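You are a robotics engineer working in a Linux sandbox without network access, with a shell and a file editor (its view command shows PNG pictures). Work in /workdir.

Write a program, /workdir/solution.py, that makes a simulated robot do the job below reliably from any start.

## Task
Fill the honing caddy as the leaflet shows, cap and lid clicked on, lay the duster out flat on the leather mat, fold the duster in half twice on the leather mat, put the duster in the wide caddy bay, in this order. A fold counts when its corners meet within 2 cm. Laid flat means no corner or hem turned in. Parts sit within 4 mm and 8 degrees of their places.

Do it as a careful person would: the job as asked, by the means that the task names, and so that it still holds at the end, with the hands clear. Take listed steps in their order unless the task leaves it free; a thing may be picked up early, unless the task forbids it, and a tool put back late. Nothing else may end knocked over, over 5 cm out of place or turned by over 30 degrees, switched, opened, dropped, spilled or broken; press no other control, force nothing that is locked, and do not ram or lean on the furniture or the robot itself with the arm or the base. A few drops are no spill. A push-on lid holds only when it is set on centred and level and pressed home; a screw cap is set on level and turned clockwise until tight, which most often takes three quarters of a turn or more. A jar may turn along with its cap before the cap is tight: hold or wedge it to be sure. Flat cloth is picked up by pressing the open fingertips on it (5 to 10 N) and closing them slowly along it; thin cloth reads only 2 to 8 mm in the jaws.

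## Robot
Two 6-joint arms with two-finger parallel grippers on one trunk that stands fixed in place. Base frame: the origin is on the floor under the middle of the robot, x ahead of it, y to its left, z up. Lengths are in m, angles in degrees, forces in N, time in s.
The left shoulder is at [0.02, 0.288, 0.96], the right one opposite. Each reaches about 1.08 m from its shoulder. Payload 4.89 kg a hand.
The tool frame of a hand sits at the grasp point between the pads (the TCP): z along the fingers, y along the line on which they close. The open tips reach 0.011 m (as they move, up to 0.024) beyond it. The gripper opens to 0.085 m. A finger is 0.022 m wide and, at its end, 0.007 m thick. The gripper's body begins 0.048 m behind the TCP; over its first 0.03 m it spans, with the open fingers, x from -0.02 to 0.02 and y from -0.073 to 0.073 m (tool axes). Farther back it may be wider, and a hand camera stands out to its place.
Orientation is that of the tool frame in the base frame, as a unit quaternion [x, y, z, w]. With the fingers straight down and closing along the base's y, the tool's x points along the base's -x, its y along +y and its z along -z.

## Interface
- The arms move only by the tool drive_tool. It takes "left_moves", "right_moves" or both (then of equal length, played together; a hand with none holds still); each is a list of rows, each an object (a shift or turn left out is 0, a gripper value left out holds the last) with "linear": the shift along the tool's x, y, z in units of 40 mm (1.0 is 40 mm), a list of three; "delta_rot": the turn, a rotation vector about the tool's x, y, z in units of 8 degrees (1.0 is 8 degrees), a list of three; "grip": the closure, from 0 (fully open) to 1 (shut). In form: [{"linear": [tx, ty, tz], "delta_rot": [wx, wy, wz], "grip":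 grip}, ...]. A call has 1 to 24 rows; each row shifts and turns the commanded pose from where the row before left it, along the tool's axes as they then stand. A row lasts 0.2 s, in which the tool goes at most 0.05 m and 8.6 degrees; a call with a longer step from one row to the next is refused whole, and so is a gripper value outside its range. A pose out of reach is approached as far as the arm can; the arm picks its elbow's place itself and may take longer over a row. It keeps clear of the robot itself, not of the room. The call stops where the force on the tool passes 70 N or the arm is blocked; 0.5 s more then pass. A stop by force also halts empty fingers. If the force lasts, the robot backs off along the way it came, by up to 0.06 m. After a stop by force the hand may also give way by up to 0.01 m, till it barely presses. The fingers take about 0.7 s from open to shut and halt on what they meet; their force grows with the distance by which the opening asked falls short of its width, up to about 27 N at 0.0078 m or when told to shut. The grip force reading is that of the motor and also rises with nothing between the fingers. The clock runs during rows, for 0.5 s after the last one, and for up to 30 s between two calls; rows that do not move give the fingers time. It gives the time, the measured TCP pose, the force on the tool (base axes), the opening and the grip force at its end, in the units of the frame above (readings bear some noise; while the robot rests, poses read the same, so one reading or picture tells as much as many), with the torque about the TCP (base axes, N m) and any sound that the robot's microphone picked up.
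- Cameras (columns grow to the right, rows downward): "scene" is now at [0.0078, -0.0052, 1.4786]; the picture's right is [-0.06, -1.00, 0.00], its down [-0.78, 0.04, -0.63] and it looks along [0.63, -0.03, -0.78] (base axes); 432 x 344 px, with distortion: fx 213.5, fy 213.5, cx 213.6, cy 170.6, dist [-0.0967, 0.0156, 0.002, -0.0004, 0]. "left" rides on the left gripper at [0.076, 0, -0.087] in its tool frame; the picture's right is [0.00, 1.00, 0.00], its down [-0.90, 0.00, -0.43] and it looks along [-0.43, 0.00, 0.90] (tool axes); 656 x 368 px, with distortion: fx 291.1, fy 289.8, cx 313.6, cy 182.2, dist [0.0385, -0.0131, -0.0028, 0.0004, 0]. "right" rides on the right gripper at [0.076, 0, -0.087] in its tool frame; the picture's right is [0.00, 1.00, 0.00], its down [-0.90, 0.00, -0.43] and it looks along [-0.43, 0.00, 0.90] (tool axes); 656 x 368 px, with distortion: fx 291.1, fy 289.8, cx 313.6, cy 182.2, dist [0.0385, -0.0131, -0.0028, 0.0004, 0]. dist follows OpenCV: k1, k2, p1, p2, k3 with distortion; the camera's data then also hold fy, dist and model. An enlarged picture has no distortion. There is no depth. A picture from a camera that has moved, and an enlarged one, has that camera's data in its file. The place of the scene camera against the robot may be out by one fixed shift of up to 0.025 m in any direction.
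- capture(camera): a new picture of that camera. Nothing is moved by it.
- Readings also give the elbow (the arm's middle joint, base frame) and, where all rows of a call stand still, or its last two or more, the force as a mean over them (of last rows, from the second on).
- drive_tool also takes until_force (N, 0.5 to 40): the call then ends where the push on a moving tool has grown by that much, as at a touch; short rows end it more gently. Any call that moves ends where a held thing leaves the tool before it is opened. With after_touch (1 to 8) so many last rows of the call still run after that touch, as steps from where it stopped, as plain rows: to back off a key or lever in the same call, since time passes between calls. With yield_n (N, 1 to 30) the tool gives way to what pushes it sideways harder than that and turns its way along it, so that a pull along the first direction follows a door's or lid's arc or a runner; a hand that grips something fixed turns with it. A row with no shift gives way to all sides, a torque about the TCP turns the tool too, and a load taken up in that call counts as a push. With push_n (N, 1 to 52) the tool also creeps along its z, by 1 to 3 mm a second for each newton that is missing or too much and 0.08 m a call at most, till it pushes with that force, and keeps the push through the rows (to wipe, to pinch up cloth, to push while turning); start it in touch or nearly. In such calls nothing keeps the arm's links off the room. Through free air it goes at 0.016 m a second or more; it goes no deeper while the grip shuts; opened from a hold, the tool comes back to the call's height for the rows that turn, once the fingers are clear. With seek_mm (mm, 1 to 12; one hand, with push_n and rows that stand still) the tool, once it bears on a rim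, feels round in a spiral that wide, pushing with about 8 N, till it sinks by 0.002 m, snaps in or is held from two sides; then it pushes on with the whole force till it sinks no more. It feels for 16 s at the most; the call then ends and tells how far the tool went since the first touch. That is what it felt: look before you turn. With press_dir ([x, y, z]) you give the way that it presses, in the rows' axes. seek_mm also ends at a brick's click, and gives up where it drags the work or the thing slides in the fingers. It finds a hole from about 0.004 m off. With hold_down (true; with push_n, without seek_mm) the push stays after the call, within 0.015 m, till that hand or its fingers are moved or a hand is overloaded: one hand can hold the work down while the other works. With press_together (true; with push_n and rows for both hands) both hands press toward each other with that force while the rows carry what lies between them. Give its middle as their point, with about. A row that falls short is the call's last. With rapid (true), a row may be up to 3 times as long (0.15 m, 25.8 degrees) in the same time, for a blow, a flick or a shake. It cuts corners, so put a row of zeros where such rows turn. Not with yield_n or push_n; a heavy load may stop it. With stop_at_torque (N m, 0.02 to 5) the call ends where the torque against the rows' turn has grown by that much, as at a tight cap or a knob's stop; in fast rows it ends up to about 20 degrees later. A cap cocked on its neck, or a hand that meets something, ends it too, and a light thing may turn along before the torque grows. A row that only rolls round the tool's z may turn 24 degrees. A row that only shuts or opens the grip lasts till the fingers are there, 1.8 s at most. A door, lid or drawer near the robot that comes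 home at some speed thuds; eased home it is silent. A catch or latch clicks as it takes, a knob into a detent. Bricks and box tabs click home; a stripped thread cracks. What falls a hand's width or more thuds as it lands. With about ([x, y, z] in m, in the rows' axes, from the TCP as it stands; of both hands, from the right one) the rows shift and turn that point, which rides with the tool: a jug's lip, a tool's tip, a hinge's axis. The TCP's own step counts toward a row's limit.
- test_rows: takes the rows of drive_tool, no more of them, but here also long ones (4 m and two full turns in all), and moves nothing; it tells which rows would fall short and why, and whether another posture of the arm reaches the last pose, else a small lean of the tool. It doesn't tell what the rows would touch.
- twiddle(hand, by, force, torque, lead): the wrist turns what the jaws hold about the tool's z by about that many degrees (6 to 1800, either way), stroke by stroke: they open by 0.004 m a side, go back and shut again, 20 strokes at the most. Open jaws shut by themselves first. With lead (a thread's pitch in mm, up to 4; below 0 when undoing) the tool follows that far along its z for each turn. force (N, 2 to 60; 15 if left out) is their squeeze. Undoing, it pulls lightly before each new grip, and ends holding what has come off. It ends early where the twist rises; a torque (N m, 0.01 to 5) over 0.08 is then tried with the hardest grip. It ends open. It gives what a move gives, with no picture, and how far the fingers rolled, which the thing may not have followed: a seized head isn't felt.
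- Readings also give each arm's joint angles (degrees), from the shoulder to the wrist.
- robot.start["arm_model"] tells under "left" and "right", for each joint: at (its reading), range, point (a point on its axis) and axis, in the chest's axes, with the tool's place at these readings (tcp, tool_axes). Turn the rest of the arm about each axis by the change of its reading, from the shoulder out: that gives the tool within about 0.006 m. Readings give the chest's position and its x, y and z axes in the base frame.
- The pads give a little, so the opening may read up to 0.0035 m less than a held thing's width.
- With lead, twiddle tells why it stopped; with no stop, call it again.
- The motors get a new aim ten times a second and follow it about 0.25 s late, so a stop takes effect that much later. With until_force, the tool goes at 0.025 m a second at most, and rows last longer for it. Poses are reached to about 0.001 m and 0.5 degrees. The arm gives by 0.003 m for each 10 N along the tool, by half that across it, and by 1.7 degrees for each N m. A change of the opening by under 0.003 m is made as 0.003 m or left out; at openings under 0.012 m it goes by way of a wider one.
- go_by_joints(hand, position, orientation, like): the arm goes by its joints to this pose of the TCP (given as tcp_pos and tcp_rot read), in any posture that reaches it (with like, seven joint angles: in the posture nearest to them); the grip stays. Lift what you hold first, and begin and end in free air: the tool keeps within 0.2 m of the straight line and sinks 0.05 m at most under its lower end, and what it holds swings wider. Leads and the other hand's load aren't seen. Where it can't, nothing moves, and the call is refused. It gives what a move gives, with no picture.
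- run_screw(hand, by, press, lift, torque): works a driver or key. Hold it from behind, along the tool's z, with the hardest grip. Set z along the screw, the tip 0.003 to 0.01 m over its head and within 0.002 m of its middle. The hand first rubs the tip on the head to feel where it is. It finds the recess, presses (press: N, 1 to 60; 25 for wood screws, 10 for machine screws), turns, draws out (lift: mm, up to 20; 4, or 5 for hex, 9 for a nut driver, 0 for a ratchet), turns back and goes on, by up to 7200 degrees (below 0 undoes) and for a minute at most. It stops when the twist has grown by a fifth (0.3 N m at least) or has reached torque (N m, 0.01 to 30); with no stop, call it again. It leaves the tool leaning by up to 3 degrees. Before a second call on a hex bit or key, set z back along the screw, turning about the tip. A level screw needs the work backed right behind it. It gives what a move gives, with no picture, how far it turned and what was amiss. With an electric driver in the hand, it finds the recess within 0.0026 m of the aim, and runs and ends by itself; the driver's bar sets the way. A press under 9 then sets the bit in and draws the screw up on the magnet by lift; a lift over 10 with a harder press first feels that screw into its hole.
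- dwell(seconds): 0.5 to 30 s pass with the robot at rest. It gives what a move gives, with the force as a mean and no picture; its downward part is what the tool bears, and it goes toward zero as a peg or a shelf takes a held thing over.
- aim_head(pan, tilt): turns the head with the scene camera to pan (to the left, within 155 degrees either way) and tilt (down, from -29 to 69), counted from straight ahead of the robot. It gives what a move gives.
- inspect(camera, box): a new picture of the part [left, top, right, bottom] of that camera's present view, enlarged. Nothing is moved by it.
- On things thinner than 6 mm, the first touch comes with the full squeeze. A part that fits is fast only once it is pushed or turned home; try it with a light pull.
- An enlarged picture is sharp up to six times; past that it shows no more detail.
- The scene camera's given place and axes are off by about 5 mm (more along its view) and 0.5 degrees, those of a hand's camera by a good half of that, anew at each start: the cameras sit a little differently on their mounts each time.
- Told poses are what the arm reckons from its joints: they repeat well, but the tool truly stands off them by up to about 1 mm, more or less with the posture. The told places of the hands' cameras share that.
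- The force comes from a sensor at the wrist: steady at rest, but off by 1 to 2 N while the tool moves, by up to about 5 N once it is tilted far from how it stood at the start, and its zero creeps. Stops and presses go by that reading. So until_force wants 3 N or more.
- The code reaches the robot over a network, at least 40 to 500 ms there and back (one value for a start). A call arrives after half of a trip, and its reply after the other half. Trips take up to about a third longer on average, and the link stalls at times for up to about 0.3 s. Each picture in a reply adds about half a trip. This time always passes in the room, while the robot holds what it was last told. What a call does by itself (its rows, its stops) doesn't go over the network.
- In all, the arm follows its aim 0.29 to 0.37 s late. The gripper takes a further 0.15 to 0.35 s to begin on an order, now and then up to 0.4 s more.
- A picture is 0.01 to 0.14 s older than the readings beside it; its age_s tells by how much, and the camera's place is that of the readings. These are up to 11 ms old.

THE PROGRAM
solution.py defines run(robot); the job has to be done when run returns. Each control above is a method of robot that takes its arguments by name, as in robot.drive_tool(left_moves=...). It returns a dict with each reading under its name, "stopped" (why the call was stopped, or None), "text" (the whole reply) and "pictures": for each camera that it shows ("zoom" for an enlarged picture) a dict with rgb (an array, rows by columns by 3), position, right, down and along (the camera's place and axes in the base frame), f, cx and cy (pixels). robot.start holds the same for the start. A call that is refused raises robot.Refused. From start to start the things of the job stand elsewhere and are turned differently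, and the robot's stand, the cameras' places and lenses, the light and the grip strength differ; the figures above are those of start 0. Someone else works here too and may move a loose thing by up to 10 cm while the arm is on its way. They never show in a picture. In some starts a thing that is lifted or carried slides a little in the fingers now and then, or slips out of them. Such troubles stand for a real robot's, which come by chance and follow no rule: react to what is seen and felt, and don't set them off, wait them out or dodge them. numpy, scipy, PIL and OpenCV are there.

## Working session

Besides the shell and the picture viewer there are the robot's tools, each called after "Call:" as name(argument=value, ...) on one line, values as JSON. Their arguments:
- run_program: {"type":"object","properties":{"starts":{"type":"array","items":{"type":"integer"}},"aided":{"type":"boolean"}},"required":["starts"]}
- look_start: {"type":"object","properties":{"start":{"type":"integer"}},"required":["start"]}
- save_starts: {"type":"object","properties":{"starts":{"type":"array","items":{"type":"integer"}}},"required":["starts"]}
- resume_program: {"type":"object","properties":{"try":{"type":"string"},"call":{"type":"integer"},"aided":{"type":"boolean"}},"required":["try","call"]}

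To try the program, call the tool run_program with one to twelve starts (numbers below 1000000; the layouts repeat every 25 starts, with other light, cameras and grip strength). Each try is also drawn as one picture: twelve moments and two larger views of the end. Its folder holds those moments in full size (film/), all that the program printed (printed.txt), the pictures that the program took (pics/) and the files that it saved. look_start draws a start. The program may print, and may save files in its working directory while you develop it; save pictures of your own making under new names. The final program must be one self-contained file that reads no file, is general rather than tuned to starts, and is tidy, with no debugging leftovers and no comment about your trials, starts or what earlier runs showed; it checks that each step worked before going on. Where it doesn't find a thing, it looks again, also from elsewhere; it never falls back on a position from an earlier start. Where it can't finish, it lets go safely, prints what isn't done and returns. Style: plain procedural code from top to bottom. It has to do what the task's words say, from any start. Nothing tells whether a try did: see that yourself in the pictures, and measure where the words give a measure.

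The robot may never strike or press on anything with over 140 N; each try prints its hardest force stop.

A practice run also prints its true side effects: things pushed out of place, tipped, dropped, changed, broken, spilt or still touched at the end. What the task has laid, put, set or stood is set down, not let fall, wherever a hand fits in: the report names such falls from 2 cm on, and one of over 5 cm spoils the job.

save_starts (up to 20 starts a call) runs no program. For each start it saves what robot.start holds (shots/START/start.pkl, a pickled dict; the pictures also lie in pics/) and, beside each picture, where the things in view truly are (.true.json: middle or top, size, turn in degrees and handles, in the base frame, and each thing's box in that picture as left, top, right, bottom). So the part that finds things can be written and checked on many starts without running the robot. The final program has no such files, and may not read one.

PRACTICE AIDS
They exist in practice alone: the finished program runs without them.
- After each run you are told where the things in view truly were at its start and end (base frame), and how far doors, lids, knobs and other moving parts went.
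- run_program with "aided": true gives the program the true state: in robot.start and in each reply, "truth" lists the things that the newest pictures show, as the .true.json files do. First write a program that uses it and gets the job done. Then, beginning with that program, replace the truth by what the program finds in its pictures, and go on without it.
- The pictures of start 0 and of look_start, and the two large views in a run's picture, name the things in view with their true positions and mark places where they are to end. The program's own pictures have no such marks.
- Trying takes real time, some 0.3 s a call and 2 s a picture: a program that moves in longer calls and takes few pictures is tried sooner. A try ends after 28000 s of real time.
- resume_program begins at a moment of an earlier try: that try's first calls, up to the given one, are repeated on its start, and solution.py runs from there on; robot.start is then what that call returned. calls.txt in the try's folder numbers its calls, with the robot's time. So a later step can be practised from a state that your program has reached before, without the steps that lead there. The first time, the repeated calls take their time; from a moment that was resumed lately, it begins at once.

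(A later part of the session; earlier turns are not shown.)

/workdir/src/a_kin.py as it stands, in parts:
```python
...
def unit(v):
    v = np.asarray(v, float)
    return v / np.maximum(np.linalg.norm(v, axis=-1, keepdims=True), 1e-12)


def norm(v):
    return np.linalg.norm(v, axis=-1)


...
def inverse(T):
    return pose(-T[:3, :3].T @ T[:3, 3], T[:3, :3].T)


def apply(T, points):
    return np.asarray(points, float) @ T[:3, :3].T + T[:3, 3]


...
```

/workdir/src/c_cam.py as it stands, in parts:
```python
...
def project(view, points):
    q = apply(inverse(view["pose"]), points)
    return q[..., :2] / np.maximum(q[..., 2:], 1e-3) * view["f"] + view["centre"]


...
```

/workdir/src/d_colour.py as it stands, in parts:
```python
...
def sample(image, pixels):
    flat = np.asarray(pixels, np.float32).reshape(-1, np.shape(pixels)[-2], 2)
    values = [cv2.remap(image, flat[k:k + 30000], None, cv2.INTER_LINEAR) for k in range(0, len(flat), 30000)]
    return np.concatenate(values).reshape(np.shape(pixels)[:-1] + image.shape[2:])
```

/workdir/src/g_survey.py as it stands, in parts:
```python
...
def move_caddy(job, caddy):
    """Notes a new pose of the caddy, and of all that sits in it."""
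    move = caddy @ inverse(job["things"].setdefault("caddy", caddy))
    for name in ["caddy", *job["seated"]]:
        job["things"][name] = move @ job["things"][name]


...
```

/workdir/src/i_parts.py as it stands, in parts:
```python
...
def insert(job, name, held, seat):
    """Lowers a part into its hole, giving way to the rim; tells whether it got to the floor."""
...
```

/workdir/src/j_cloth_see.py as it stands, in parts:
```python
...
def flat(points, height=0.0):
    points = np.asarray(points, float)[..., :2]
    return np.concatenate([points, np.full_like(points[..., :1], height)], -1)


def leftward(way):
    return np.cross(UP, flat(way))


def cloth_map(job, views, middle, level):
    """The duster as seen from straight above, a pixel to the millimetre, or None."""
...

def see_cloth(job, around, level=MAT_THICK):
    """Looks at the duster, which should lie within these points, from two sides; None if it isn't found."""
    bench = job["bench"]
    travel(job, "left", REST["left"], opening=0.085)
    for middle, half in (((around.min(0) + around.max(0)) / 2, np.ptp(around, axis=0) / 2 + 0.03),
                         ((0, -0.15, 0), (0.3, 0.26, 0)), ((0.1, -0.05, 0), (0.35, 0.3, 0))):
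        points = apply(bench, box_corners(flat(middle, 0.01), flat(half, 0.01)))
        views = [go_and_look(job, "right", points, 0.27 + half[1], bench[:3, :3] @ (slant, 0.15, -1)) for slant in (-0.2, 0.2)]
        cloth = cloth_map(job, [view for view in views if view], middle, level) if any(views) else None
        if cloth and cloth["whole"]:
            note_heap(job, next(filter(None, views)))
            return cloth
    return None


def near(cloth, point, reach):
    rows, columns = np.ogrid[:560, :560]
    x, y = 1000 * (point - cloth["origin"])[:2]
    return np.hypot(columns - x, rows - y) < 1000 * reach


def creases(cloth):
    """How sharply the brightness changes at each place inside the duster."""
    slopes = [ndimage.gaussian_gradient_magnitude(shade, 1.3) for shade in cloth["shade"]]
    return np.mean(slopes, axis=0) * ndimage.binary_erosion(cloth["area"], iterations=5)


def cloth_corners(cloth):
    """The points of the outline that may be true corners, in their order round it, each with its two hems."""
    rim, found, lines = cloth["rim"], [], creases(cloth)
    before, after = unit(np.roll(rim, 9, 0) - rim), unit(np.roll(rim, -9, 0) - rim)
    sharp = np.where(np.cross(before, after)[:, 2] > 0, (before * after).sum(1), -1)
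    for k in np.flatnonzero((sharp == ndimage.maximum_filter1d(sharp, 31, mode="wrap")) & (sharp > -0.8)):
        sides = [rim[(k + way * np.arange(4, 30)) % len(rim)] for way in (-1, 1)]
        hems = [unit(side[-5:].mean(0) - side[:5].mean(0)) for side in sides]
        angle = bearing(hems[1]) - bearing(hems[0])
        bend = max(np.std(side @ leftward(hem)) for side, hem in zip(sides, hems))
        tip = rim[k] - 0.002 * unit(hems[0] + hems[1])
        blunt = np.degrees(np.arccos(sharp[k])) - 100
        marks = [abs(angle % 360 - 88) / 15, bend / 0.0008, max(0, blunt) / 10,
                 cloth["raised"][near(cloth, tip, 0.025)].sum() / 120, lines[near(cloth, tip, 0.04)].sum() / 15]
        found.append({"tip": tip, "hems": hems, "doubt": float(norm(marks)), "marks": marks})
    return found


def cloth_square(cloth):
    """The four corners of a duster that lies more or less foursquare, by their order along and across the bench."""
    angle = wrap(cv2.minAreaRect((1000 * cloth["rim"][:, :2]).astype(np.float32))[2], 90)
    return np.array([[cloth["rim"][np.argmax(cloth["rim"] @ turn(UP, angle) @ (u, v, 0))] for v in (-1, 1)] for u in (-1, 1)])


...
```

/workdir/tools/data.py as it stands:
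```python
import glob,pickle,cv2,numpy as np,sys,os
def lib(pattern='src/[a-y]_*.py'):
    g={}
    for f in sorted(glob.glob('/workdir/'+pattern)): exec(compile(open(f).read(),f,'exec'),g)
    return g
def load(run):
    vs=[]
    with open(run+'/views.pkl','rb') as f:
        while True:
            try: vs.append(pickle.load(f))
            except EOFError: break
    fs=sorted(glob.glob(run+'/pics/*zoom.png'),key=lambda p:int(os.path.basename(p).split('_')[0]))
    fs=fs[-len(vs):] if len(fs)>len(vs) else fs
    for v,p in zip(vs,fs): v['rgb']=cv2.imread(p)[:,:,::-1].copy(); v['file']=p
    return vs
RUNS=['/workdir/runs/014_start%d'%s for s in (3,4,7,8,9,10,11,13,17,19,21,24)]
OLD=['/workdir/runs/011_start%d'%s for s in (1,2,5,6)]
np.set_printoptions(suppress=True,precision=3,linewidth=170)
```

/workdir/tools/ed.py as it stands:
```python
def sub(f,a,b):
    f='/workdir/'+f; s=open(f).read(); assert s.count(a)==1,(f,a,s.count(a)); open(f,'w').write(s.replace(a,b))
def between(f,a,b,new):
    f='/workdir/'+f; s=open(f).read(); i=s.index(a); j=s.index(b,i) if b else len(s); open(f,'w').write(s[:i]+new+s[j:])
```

View /workdir/pics/m1.png

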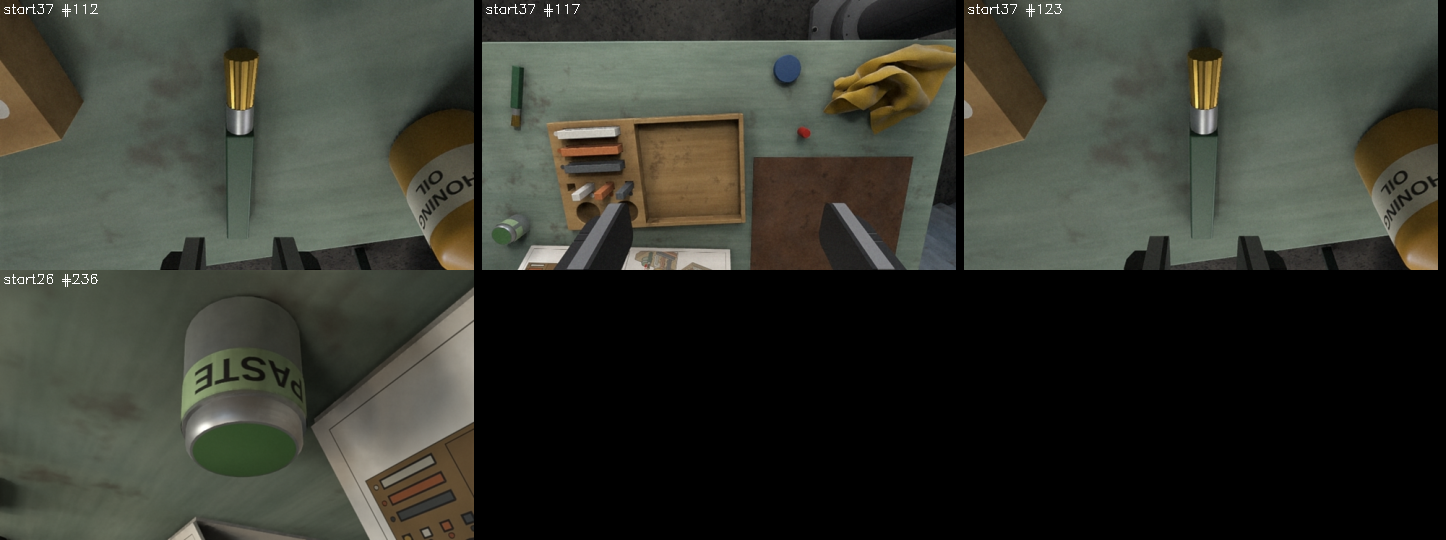

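```bash
cd /workdir; grep -E '^#(29[6-9]|30[0-9]|31[0-9]|32[0-2]) ' runs/023_start30/log.txt | cut -c1-230; grep -E 'push_n.: 5' runs/023_start{27,31,35,37}/log.txt | cut -c1-200; for r in 019_start3 019_start10 020_start3 020_start11 021_start3 022_start3; do echo == $r; grep -E 'CLOTH|PINCH' runs/$r/log.txt | cut -c1-170; done
```

```text
#296  . 476.3 {'rapid': True} r5 [596.5 -34.6 829.4] F[-0.1  0.3  0.8] g66.4 
#297  . 478.9 {'rapid': True} l5 [484.1  93.5 827.7] F[-0.4  0.1  0.6] g66.4 
#298  . 481.5 {} l5 [484.1  91.1 773.6] F[-0.7  0.   0.7] g66.4 r5 [597.4 -33.4 773.4] F[0.  0.4 0.8] g66.4 
#299  . 483.3 {'until_force': 4} l4 [484.1  92.4 760. ] F[-0.3  0.3  0.4] g66.4 r4 [598.  -33.3 760.9] F[-0.1  0.7  2.1] g66.4 !! stopped in row 4 (right hand): touch
#300  . 484.8 {'push_n': 8} l4 [484.5  92.3 757.9] F[-1.6  1.6  9.5] g67.5 r4 [597.7 -32.8 759.9] F[-0.8 -0.1  7.3] g67.2 
#301  . 487.1 {'push_n': 8} l4 [485.1  91.9 758.3] F[-0.1  1.7  9.2] g66.4 r4 [597.3 -33.1 759.8] F[0.7 1.1 8. ] g67.2 
#302  . 496.7 {'push_n': 8} l12 [484.9  91.2 765.4] F[-0.3 -1.1  8.8] g1.9 r12 [597.6 -32.9 766.7] F[-0.7  0.   8.2] g7.2 
#303  . 498.8 {} l4 [484.1  92.3 769.6] F[-0.1  0.  -0.3] g1.9 r4 [597.  -33.2 771.5] F[ 0.5 -0.3  1.3] g2.9 
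#303  PINCH r 2.9 l 1.9
#305  . 503.5 {} l19 [751.3 213.8 971.9] F[-1.1  0.   0.7] g1.9 r19 [637.4  96.8 971.7] F[0.2 0.1 1.2] g2.9 
#306  . 507.0 {'until_force': 3} l17 [769.  228.1 971.7] F[-2.5 -1.2  0.9] g1.9 r17 [623.9  82.6 970.8] F[0.8 1.9 1.3] g2.9 !! stopped in row 14 (left hand): touch
#307  . 512.1 {} l22 [771.2 253.4 774.7] F[-0.8 -0.9  2.2] g1.9 r22 [628.5 110.6 776.1] F[ 1.2 -1.4  5.7] g2.9 
#308  CLOTH down [[4,-132,5],[-58,-104,3],[-118,92,4],[12,92,10]] sides [ 67 205 130 224] 0.37 top 41.0 real 883
#309  . 515.4 {} l3 [771.1 253.4 773.4] F[-0.1 -0.3  0.4] g30.4 r3 [627.6 111.  772.9] F[0.2 0.  0.7] g29.6 
#310  . 517.1 {} l5 [771.  253.4 833.8] F[-0.2  0.1  0.2] g30.1 r5 [628.3 110.6 836.3] F[0.4 0.3 0.6] g29.6 
#310 < lay True 
#311 . 520.1 {'rapid': True} l11 [ 330.1  359.  1031.1] F[0.1 0.2 0.5] g85.1 
#312 . 522.1 {'rapid': True} r6 [ 703.8   61.1 1071.6] F[0.1 0.5 0.4] g84.8 
#314 . 523.9 {'rapid': True} r4 [ 613.8  151.6 1069.6] F[-0.1  0.7  0.7] g84.8 
#315 CLOTH area 0.39 [[7,-132,3],[-58,-104,3],[-118,92,4],[14,90,3]] sides [ 71 205 132 222] 0.39 top 41.0 real 904
#315 > smooth
#316  . 526.0 {'rapid': True} r4 [636.5  74.4 839.6] F[ 0.4 -0.1  0.9] g0.0 
#317  . 528.8 {'rapid': True} l10 [774.2 214.2 841.1] F[-0.7  0.5  1. ] g0.0 
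#318  . 530.5 {} l5 [774.4 214.4 783.1] F[-0.5  0.7  0.5] g0.0 r5 [636.4  74.8 783.4] F[ 0.5 -0.1  0.2] g0.0 
#319  . 532.0 {'until_force': 4} l3 [774.4 215.2 768.7] F[-0.8  0.3  0.9] g0.0 r3 [636.8  74.  770. ] F[0.1 0.1 4.1] g0.0 
#320  . 536.2 {'push_n': 5} l17 [884.4 150.6 768.2] F[-0.6  0.4  0.6] g0.0 r17 [732.2  -8.4 770.1] F[-1.9  2.5  4.9] g0.0 
#321  . 537.7 {} l4 [885.  151.  827.4] F[-0.5  0.3  0. ] g0.0 r4 [732.8  -8.9 827.5] F[ 0.5  0.1 -0.3] g0.0 
#321 < smooth True 
#322 . 540.7 {'rapid': True} l11 [ 328.5  358.9 1029.6] F[-0.3  0.2  0.4] g85.1 
runs/023_start27/log.txt:#206 . 391.7 {'push_n': 5} r15 [651.9 -97.4 765.3] F[-1.5  0.7  2.8] g0.0 
runs/023_start27/log.txt:#238  . 469.7 {'push_n': 5} l18 [847.9 114.3 767.5] F[ 0.2  0.4 -1.1] g0.0 r18 [697.1 -43.7 769.4] F[-2.9  3.8  6.4] g0.0 
runs/023_start27/log.txt:#249  . 492.8 {'push_n': 5} l17 [684.4 284.5 768.2] F[-2.4 -4.5  7.8] g0.0 r17 [525.1 131.4 768.6] F[ 4.2 -3.5  6.2] g0.0 
runs/023_start31/log.txt:#356 . 613.6 {'push_n': 5} r15 [ 710.  -182.3  764.8] F[-1.8  0.5  3.7] g0.0 !! stops so far: 1, the hardest at 70 N
runs/023_start31/log.txt:#388  . 687.5 {'push_n': 5} l18 [919.6  41.9 767.6] F[ 0.8 -0.8  0.9] g0.0 r18 [ 766.6 -114.6  768.6] F[-3.   2.4  5.6] g0.0 !! stops so far: 1, the hardest at 70 N
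runs/023_start31/log.txt:#399  . 709.2 {'push_n': 5} l14 [756.5 214.5 767. ] F[-3.8 -3.8  6.7] g0.0 r14 [594.   62.8 768.9] F[ 1.4 -2.4  4.3] g0.0 !! stops so far: 1, the hardest at 70 N
runs/023_start35/log.txt:#427 . 664.6 {'push_n': 5} r15 [636.6 -77.7 765.8] F[0.2 0.4 2.3] g0.0 
runs/023_start35/log.txt:#460  . 733.1 {'push_n': 5} l22 [889.2 141.8 767.6] F[-0.5  0.4 -1. ] g0.0 r22 [729.7  -8.5 770.2] F[-2.2  2.3  5.2] g0.0 
runs/023_start35/log.txt:#471  . 754.0 {'push_n': 5} l13 [720.6 322.  766.8] F[-1.9 -0.8  3.1] g0.0 r13 [560.7 163.1 770.2] F[ 4.2 -2.2  5. ] g0.0 
runs/023_start37/log.txt:#185 . 369.8 {'push_n': 5} r15 [ 580.1 -139.6  765.5] F[-0.9  0.6  1.4] g0.0 
runs/023_start37/log.txt:#218  . 448.2 {'push_n': 5} l19 [813.   80.5 770.2] F[-0.1 -0.6  0.9] g0.0 r19 [660.1 -75.6 769.3] F[-3.4  4.3  7. ] g0.0 
runs/023_start37/log.txt:#233  . 476.7 {'push_n': 5} l17 [647.8 252.3 767.1] F[-1.6 -1.4  3.6] g0.0 r17 [484.9 101.8 768.6] F[ 3.5 -2.3  5.8] g0.0 !! stops so far: 1
== 019_start3
#0 CLOTH  [[42, -214, 9], [29, -267, 4], [-178, -309, 1], [-90, -156, 1]] sides [ 55. 211. 176. 145.] 0.41 top 45.0 real 0
#12 CLOTH hang [[-115, 63, 99], [-35, -79, 4], [-220, 2, 75], [-125, 15, 253]] sides [189. 214. 202. 162.] 0.19 top 266.0 real 118
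#14 CLOTH down [[-80, 224, 82], [-95, 52, 4], [-208, 153, 63], [-122, 180, 246]] sides [189. 162. 204. 175.] 0.2 top 258.0 real 131
#20 CLOTH first [[-40, 226, 9], [-97, 53, 4], [-198, 166, 1], [-151, 258, 5]] sides [182. 151. 104. 116.] 0.33 top 68.0 real 151
#26 CLOTH again [[-40, 226, 9], [-97, 53, 4], [-198, 166, 1], [-151, 258, 5]] sides [182. 151. 104. 116.] 0.33 top 68.0 real 166
#32 CLOTH again [[-40, 226, 9], [-97, 53, 4], [-198, 166, 1], [-151, 258, 5]] sides [182. 151. 104. 116.] 0.33 top 68.0 real 179
#38 CLOTH again [[-40, 226, 9], [-97, 53, 4], [-198, 166, 1], [-151, 258, 5]] sides [182. 151. 104. 116.] 0.33 top 68.0 real 192
#44 CLOTH again [[-40, 226, 9], [-97, 53, 4], [-198, 166, 1], [-151, 258, 5]] sides [182. 151. 104. 116.] 0.33 top 68.0 real 204
== 019_start10
#0 CLOTH  [[23, -241, 14], [-9, -298, 10], [-209, -332, 1], [-142, -145, 4]] sides [ 65. 202. 198. 192.] 0.47 top 45.0 real 0
#11 CLOTH hang [[127, 8, 265], [115, 11, 80], [90, -21, 6], [95, -72, 80]] sides [186.  84.  90. 204.] 0.12 top 267.0 real 115
#13 CLOTH down [[124, 150, 256], [112, 144, 70], [94, 42, 9], [100, 81, 65]] sides [186. 121.  68. 205.] 0.13 top 257.0 real 126
#19 CLOTH first [[270, 198, 4], [121, 148, 4], [96, 43, 5], [109, 72, 5]] sides [157. 108.  32. 204.] 0.43 top 45.0 real 143
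#25 CLOTH again [[270, 198, 4], [121, 148, 4], [96, 43, 5], [109, 72, 5]] sides [157. 108.  32. 204.] 0.43 top 45.0 real 153
#31 CLOTH again [[270, 198, 4], [121, 148, 4], [96, 43, 5], [109, 72, 5]] sides [157. 108.  32. 204.] 0.43 top 45.0 real 166
#37 CLOTH again [[270, 198, 4], [121, 148, 4], [96, 43, 5], [109, 72, 5]] sides [157. 108.  32. 204.] 0.43 top 45.0 real 178
#43 CLOTH again [[270, 198, 4], [121, 148, 4], [96, 43, 5], [109, 72, 5]] sides [157. 108.  32. 204.] 0.43 top 45.0 real 190
== 020_start3
#0 CLOTH  [[42, -214, 9], [29, -267, 4], [-178, -309, 1], [-90, -156, 1]] sides [ 55. 211. 176. 145.] 0.41 top 45.0 real 0
#34 PINCH 0.04 False 8 l arm[14.1  1.5] g4.8>2.0
#41 PINCH 0.04 False 8 r arm[-14.5  20.1] g2.4>2.4
#45 CLOTH hang [[33, -100, 251], [81, -121, 68], [35, 70, 49], [46, 46, 248]] sides [190. 198. 201. 146.] 0.11 top 263.0 real 251
#47 CLOTH down [[-79, -71, 11], [84, -138, 4], [115, 91, 4], [-66, 75, 12]] sides [177. 231. 183. 146.] 0.7 top 26.0 real 277
#52 CLOTH first [[-67, -101, 32], [83, -139, 4], [110, 93, 4], [-74, 67, 13]] sides [157. 234. 187. 170.] 0.73 top 29.0 real 311
#59 PINCH 0.04 True 8 r arm[ 5.5 13. ] g0.0>0.0 l arm[  1.8 -14.5] g2.0>2.0
#65 CLOTH again [[-62, -96, 25], [88, -138, 4], [97, 93, 4], [-63, 73, 13]] sides [157. 231. 161. 169.] 0.67 top 30.0 real 374
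#72 PINCH 0.03 True 8 r arm[-7.  16.3] g0.0>0.0 l arm[ 4.3 -4.6] g2.4>2.4
#78 CLOTH again [[-62, -96, 26], [89, -137, 4], [87, 93, 4], [-63, 73, 13]] sides [158. 230. 152. 169.] 0.66 top 30.0 real 436
== 020_start11
#0 CLOTH  [[31, -230, 14], [1, -281, 6], [-198, -334, 2], [-79, -143, 4]] sides [ 59. 206. 225. 141.] 0.44 top 52.0 real 0
#48 PINCH 0.04 False 8 r arm[-17.9  11.1] g6.1>2.0
#53 CLOTH hang [[38, -136, 256], [78, -155, 80], [-47, -218, 1], [-18, -162, 92]] sides [182. 161. 111. 175.] 0.14 top 263.0 real 245
#55 CLOTH down [[-70, -105, 19], [96, -88, 4], [34, -182, 1], [64, -132, 4]] sides [167. 112.  59. 138.] 0.35 top 30.0 real 275
#61 CLOTH first [[-121, -97, 10], [96, -88, 4], [34, -182, 1], [64, -132, 4]] sides [217. 113.  59. 189.] 0.38 top 29.0 real 300
#69 CLOTH again [[-121, -97, 10], [96, -88, 4], [34, -182, 1], [64, -132, 4]] sides [217. 113.  59. 189.] 0.38 top 29.0 real 323
#77 CLOTH again [[-121, -97, 10], [96, -88, 4], [34, -182, 1], [64, -132, 4]] sides [217. 113.  59. 189.] 0.38 top 29.0 real 342
== 021_start3
#1 CLOTH  [[-67, -101, 32], [83, -139, 4], [110, 93, 4], [-74, 67, 13]] sides [157. 234. 187. 170.] 0.73 top 29.0 real 293
#8 PINCH 0.066 False 8 r arm[-1.2 17.2] F8 g5.2>2.8 l arm[22.4 -2.6] F7 g6.0>2.0
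#13 CLOTH hang [[-20, -130, 69], [1, -116, 155], [1, 119, 168], [-16, 98, 41]] sides [ 90. 235. 130. 230.] 0.16 top 209.0 real 386
#15 CLOTH down [[-108, -135, 4], [21, -109, 4], [43, 105, 9], [-129, 99, 4]] sides [132. 215. 172. 235.] 0.62 top 34.0 real 413
#22 CLOTH laid [[-94, -136, 4], [26, -107, 4], [58, 95, 4], [-120, 100, 4]] sides [124. 204. 178. 238.] 0.7 top 36.0 real 475
#29 PINCH 0.066 False 8 r arm[-1.6 28.6] F9 g5.6>2.4 l arm[16.8 -8.4] F7 g4.8>2.4
#32 CLOTH hang [[80, -132, 87], [27, -105, 9], [60, 128, 7], [63, 107, 62]] sides [ 98. 235.  59. 241.] 0.22 top 134.0 real 569
#34 CLOTH down [[-1, -134, 18], [28, -102, 10], [59, 122, 13], [24, 103, 4]] sides [ 43. 227.  41. 239.] 0.42 top 32.0 real 590
#38 CLOTH fold1 [[4, -115, 4], [26, -97, 7], [22, 138, 9], [-74, 106, 5]] sides [ 29. 235. 101. 234.] 0.5 top 79.0 real 624
#44 PINCH 0.066 False 8 r arm[-30.4  12.5] F8 g2.0>2.0
#47 CLOTH hang [[-122, -8, 13], [-44, -32, 4], [-28, 93, 5], [-97, 73, 4]] sides [ 83. 127.  72.  85.] 0.22 top 132.0 real 713
#49 CLOTH down [[-121, -33, 9], [-44, -33, 3], [1, 63, 7], [-117, 27, 5]] sides [ 77. 106. 124.  60.] 0.25 top 52.0 real 736
#54 CLOTH fold2 [[-121, -33, 9], [-44, -33, 4], [0, 64, 7], [-118, 26, 4]] sides [ 76. 107. 124.  60.] 0.27 top 47.0 real 767
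== 022_start3
#1 CLOTH  [[-94, -136, 4], [26, -107, 4], [58, 95, 4], [-120, 100, 4]] sides [124. 204. 178. 238.] 0.7 top 36.0 real 207
#10 CLOTH slid [[-204, -122, 6], [-13, -121, 11], [11, 110, 13], [-222, 98, -2]] sides [191. 233. 234. 221.] 0.84 top 24.0 real 242
```

```bash
cd /workdir
cat dev/t_corner.py tools/ed.py tools/build.sh; cat dev/t_reach.py | head -12; cat tools/layouts.py
```

```text
import sys; sys.path.insert(0,'dev')
from t_see import *
def draw_cloth(job,views,cloth,own,size=400,crop=None):
    grid=apply(job['bench'],cloth['origin']+flat(np.dstack(np.meshgrid(*[np.arange(560)/1000]*2))))
    im=sample(views[0]['rgb'],project(views[0],grid)); im=np.clip(im[:,:,::-1]*np.exp(4.85-views[0]['paint'][2]),0,255).astype(np.uint8).copy()
    px=lambda p:tuple(((p-cloth['origin'])[:2]*1000).round().astype(int).tolist())
    for k,p in enumerate(own): cv2.circle(im,px(p),5,[(0,0,255),(255,0,0),(0,255,0),(255,255,255)][k],1)
    return im,px
if __name__=='__main__':
  ims=[]
  for run in RUNS:
    job,vs,T,out=setup(run); cloth=cloth_map(job,vs[2:4],(-.05,-.25,0),.001); own=apply(inverse(job['bench']),T['duster']['own_corners'])
    im,px=draw_cloth(job,vs[3:4],cloth,own)
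    for c in cloth_corners(cloth):
        d=norm((own-c['tip'])[:,:2]).min()
        for h in c['hems']: cv2.line(im,px(c['tip']),px(c['tip']+.02*h),(255,255,0),1)
        cv2.putText(im,'%.1f'%c['doubt'],px(c['tip']),0,.5,(255,255,255),1)
        if d<.01 and c['doubt']>2.5 or d>.01 and c['doubt']<3: print(run[-3:],d<.01,np.round(c['marks'],1))
    ims.append(cv2.resize(im[130:430,100:460],None,fx=1.3,fy=1.3))
  cv2.imwrite('pics/m1.png',np.vstack([np.hstack(ims[k:k+4]) for k in range(0,len(ims),4)]))
def sub(f,a,b):
    f='/workdir/'+f; s=open(f).read(); assert s.count(a)==1,(f,a,s.count(a)); open(f,'w').write(s.replace(a,b))
def between(f,a,b,new):
    f='/workdir/'+f; s=open(f).read(); i=s.index(a); j=s.index(b,i) if b else len(s); open(f,'w').write(s[:i]+new+s[j:])
#!/bin/bash
# build.sh [dev files...] ; no args = clean
cd /workdir; cat src/*.py "$@" > solution.py; python -c "
import ast;exec(compile(open('solution.py').read(),'s','exec'),{})"; python -m pyflakes solution.py 2>/dev/null | grep -v redefinition | head
import sys; sys.path.insert(0,'/workdir/tools')
from layouts import truth
from data import *
globals().update(lib())
U,V=np.eye(3)[:2]
JOBS=[]
for s in range(25):
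    T=truth(s); B=pose(np.array(T['leather mat']['top'])-.003*UP,turn(UP,-45)); c=T['honing caddy']
    job={'bench':B,'things':{'mat':B,'caddy':pose(np.array(c['centre'])-.015*UP,turn(UP,c['yaw']))},'heap':[]}
    for n in SEATS: job['things'][n]=seat_of(job,n)
    job['solids']=obstacles(job); JOBS.append(job)
def check(job,poses,op=.03):
import json,glob,pickle,numpy as np,sys
def truth(s):
    T={}
    for f in glob.glob(f'/workdir/shots/{s}/pics/*.true.json'):
        for t in json.load(open(f))['things']: T[t['name']]=t
    return T
if __name__=='__main__':
  for s in map(int,sys.argv[1:]):
    T=truth(s)
    print('---',s)
    for n,t in sorted(T.items()):
        print('  ',n,t.get('centre',t.get('top')),t.get('size'),t.get('yaw'),t.get('tilt'),t.get('lies_open',''),{k:v for k,v in t.items() if k not in('name','centre','top','size','yaw','tilt','box','foot_top_z','corners','own_corners','lies_open')} or '')
```

```bash
cd /workdir; python - <<'E'
import sys; sys.path.insert(0,'tools')
from ed import *
sub('src/g_survey.py','''    for name in ["caddy", *job["seated"]]:
        job["things"][name] = move @ job["things"][name]
''','''    job["things"].update({name: move @ job["things"][name] for name in job["seated"]}, caddy=caddy)
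''')
between('src/j_cloth_see.py','def cloth_corners','def cloth_square','''def straight_run(side):
    """How far a stretch of the outline keeps straight, and its way."""
    length = 25
    while length + 5 < len(side) and np.ptp(side[3:length + 5] @ leftward(unit(side[length + 5] - side[3]))) < 0.003 + length / 30000:
        length += 5
    return length / 1000, unit(side[min(length, 90)] - side[4])


def cloth_corners(cloth):
    """The points of the outline that may be true corners, in their order round it, each with its two hems."""
    rim, found, lines = cloth["rim"], [], creases(cloth)

    def angles(reach):
        before, after = unit(np.roll(rim, reach, 0) - rim), unit(np.roll(rim, -reach, 0) - rim)
        return np.degrees(np.arctan2(np.cross(before, after)[:, 2], (before * after).sum(1))) % 360

    close, wide = angles(6), angles(24)
    blunt = 0.4 * close + 0.6 * wide
    for k in np.flatnonzero((blunt == ndimage.minimum_filter1d(blunt, 51, mode="wrap")) & (blunt < 140)):
        runs, hems = zip(*[straight_run(rim[(k + way * np.arange(245)) % len(rim)]) for way in (-1, 1)])
        inward = unit(rim[k - 24] + rim[(k + 24) % len(rim)] - 2 * rim[k])
        tip = rim[k] - 0.002 * inward
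        found.append({"tip": tip, "inward": inward, "hems": hems, "runs": runs, "angle": wide[k], "round": k / 1000, "close": close[k],
                      "raised": cloth["raised"][near(cloth, tip, 0.025)].sum(), "creased": lines[near(cloth, tip, 0.04)].sum()})
    return found


''')
E
cat > dev/t_corner.py <<'E'
import sys; sys.path.insert(0,'/workdir/tools')
from data import *
globals().update(lib())
def sights(run):
    vs=[v for v in load('/workdir/runs/'+run) if 'see_cloth' in v['by']]
    for a,b in zip(vs,vs[1:]):
        if b['n']-a['n']==2:
            for v in (a,b): v['rgb']=v['rgb'].astype(np.float32)
            job=b['job']; own=apply(inverse(job['bench']),b['truth']['duster']['own_corners'])
            cloth=cloth_map(job,[a,b],own.mean(0),.003 if own[:,1].mean()>-.15 else .001)
            if cloth and cloth['whole']: yield job,[a,b],cloth,own
def draw_cloth(job,views,cloth,own):
    grid=apply(job['bench'],cloth['origin']+flat(np.dstack(np.meshgrid(*[np.arange(560)/1000]*2))))
    im=sample(views[0]['rgb'],project(views[0],grid))[:,:,::-1]; im=np.clip(im*215/np.percentile(im[...,2],99),0,255).astype(np.uint8)[::-1].copy()
    px=lambda p:tuple((((p-cloth['origin'])[:2]*[1000,-1000]).round().astype(int)+[0,559]).tolist())
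    for k,p in enumerate(own): cv2.circle(im,px(p),5,[(0,0,255),(255,0,0),(0,255,0),(255,255,255)][k],1)
    cv2.putText(im,'#%d %.2f'%(views[1]['n'],cloth['area'].sum()/57600),(125,135),0,.45,(255,255,255),1)
    return im,px
def sheet(ims,c=5):
    while len(ims)%c: ims.append(0*ims[0])
    cv2.imwrite('/workdir/pics/m1.png',np.vstack([np.hstack(ims[k:k+c]) for k in range(0,len(ims),c)]))
if __name__=='__main__':
  ims=[];F=[]
  for run in sys.argv[1:]:
    for job,vs,cloth,own in sights(run):
      im,px=draw_cloth(job,vs,cloth,own)
      for c in cloth_corners(cloth):
        d=norm((own-c['tip'])[:,:2]).min()
        for h,r in zip(c['hems'],c['runs']): cv2.line(im,px(c['tip']),px(c['tip']+min(r,.1)*h),(255,255,0),1)
        F.append((1000*d,c['close'],c['angle'],c['raised'],c['creased'],1000*min(c['runs']),1000*max(c['runs'])))
      ims.append(im[120:440,120:440])
  sheet(ims); F=np.array(F).round().astype(int)
  for sel in (F[:,0]<9,(F[:,0]>=9)&(F[:,0]<25),(F[:,0]>=25)&(F[:,2]<115)):
    print(sel.sum(),' '.join(','.join(map(str,f[1:6])) for f in sorted(F[sel].tolist(),key=lambda f:f[1])))
E
python dev/t_corner.py 023_start27 023_start30 023_start31 023_start35
```

```text
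54 45,34,289,19,25 64,30,117,7,25 76,52,135,33,25 87,39,61,9,30 88,85,55,17,45 88,106,204,72,25 88,123,87,72,25 89,22,99,5,25 89,37,31,12,45 91,55,43,23,30 94,56,171,36,45 94,100,23,7,90 98,55,54,34,45 98,96,83,72,25 100,61,181,33,40 101,33,129,12,25 103,123,95,38,25 104,87,38,6,150 106,42,101,9,25 106,65,36,29,30 106,88,24,6,35 109,86,35,8,65 109,77,53,12,25 109,90,46,7,150 109,94,17,7,90 109,95,11,6,130 109,122,100,86,25 109,93,14,16,85 110,25,141,4,25 110,88,21,8,95 111,95,19,20,35 111,69,302,37,30 112,71,39,24,25 112,91,31,5,130 113,94,23,7,65 115,91,20,13,25 115,91,20,15,25 115,92,38,11,70 115,93,51,6,125 116,94,20,8,100 117,101,29,10,65 119,92,24,6,100 120,138,104,88,35 121,95,16,21,60 124,101,225,32,70 124,81,103,77,30 128,103,43,13,60 128,101,98,58,25 128,117,129,103,25 129,102,45,7,155 130,98,22,21,55 130,73,161,25,25 131,112,26,20,25 132,112,19,17,35
15 47,69,182,13,40 69,86,356,34,25 105,119,212,64,25 106,88,119,27,100 109,101,161,34,25 123,72,103,15,25 126,126,40,16,35 129,115,118,81,25 129,101,73,20,70 132,102,131,51,25 133,105,28,29,60 138,124,41,33,30 138,97,71,17,45 144,100,90,17,50 152,131,123,55,25
13 32,17,470,112,25 49,25,412,60,25 68,106,272,28,25 87,67,179,10,25 89,103,274,34,25 91,65,311,22,25 98,73,430,16,25 105,94,79,27,140 117,110,62,57,25 121,80,131,10,30 131,108,93,31,85 132,108,81,29,90 151,99,58,32,25
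```

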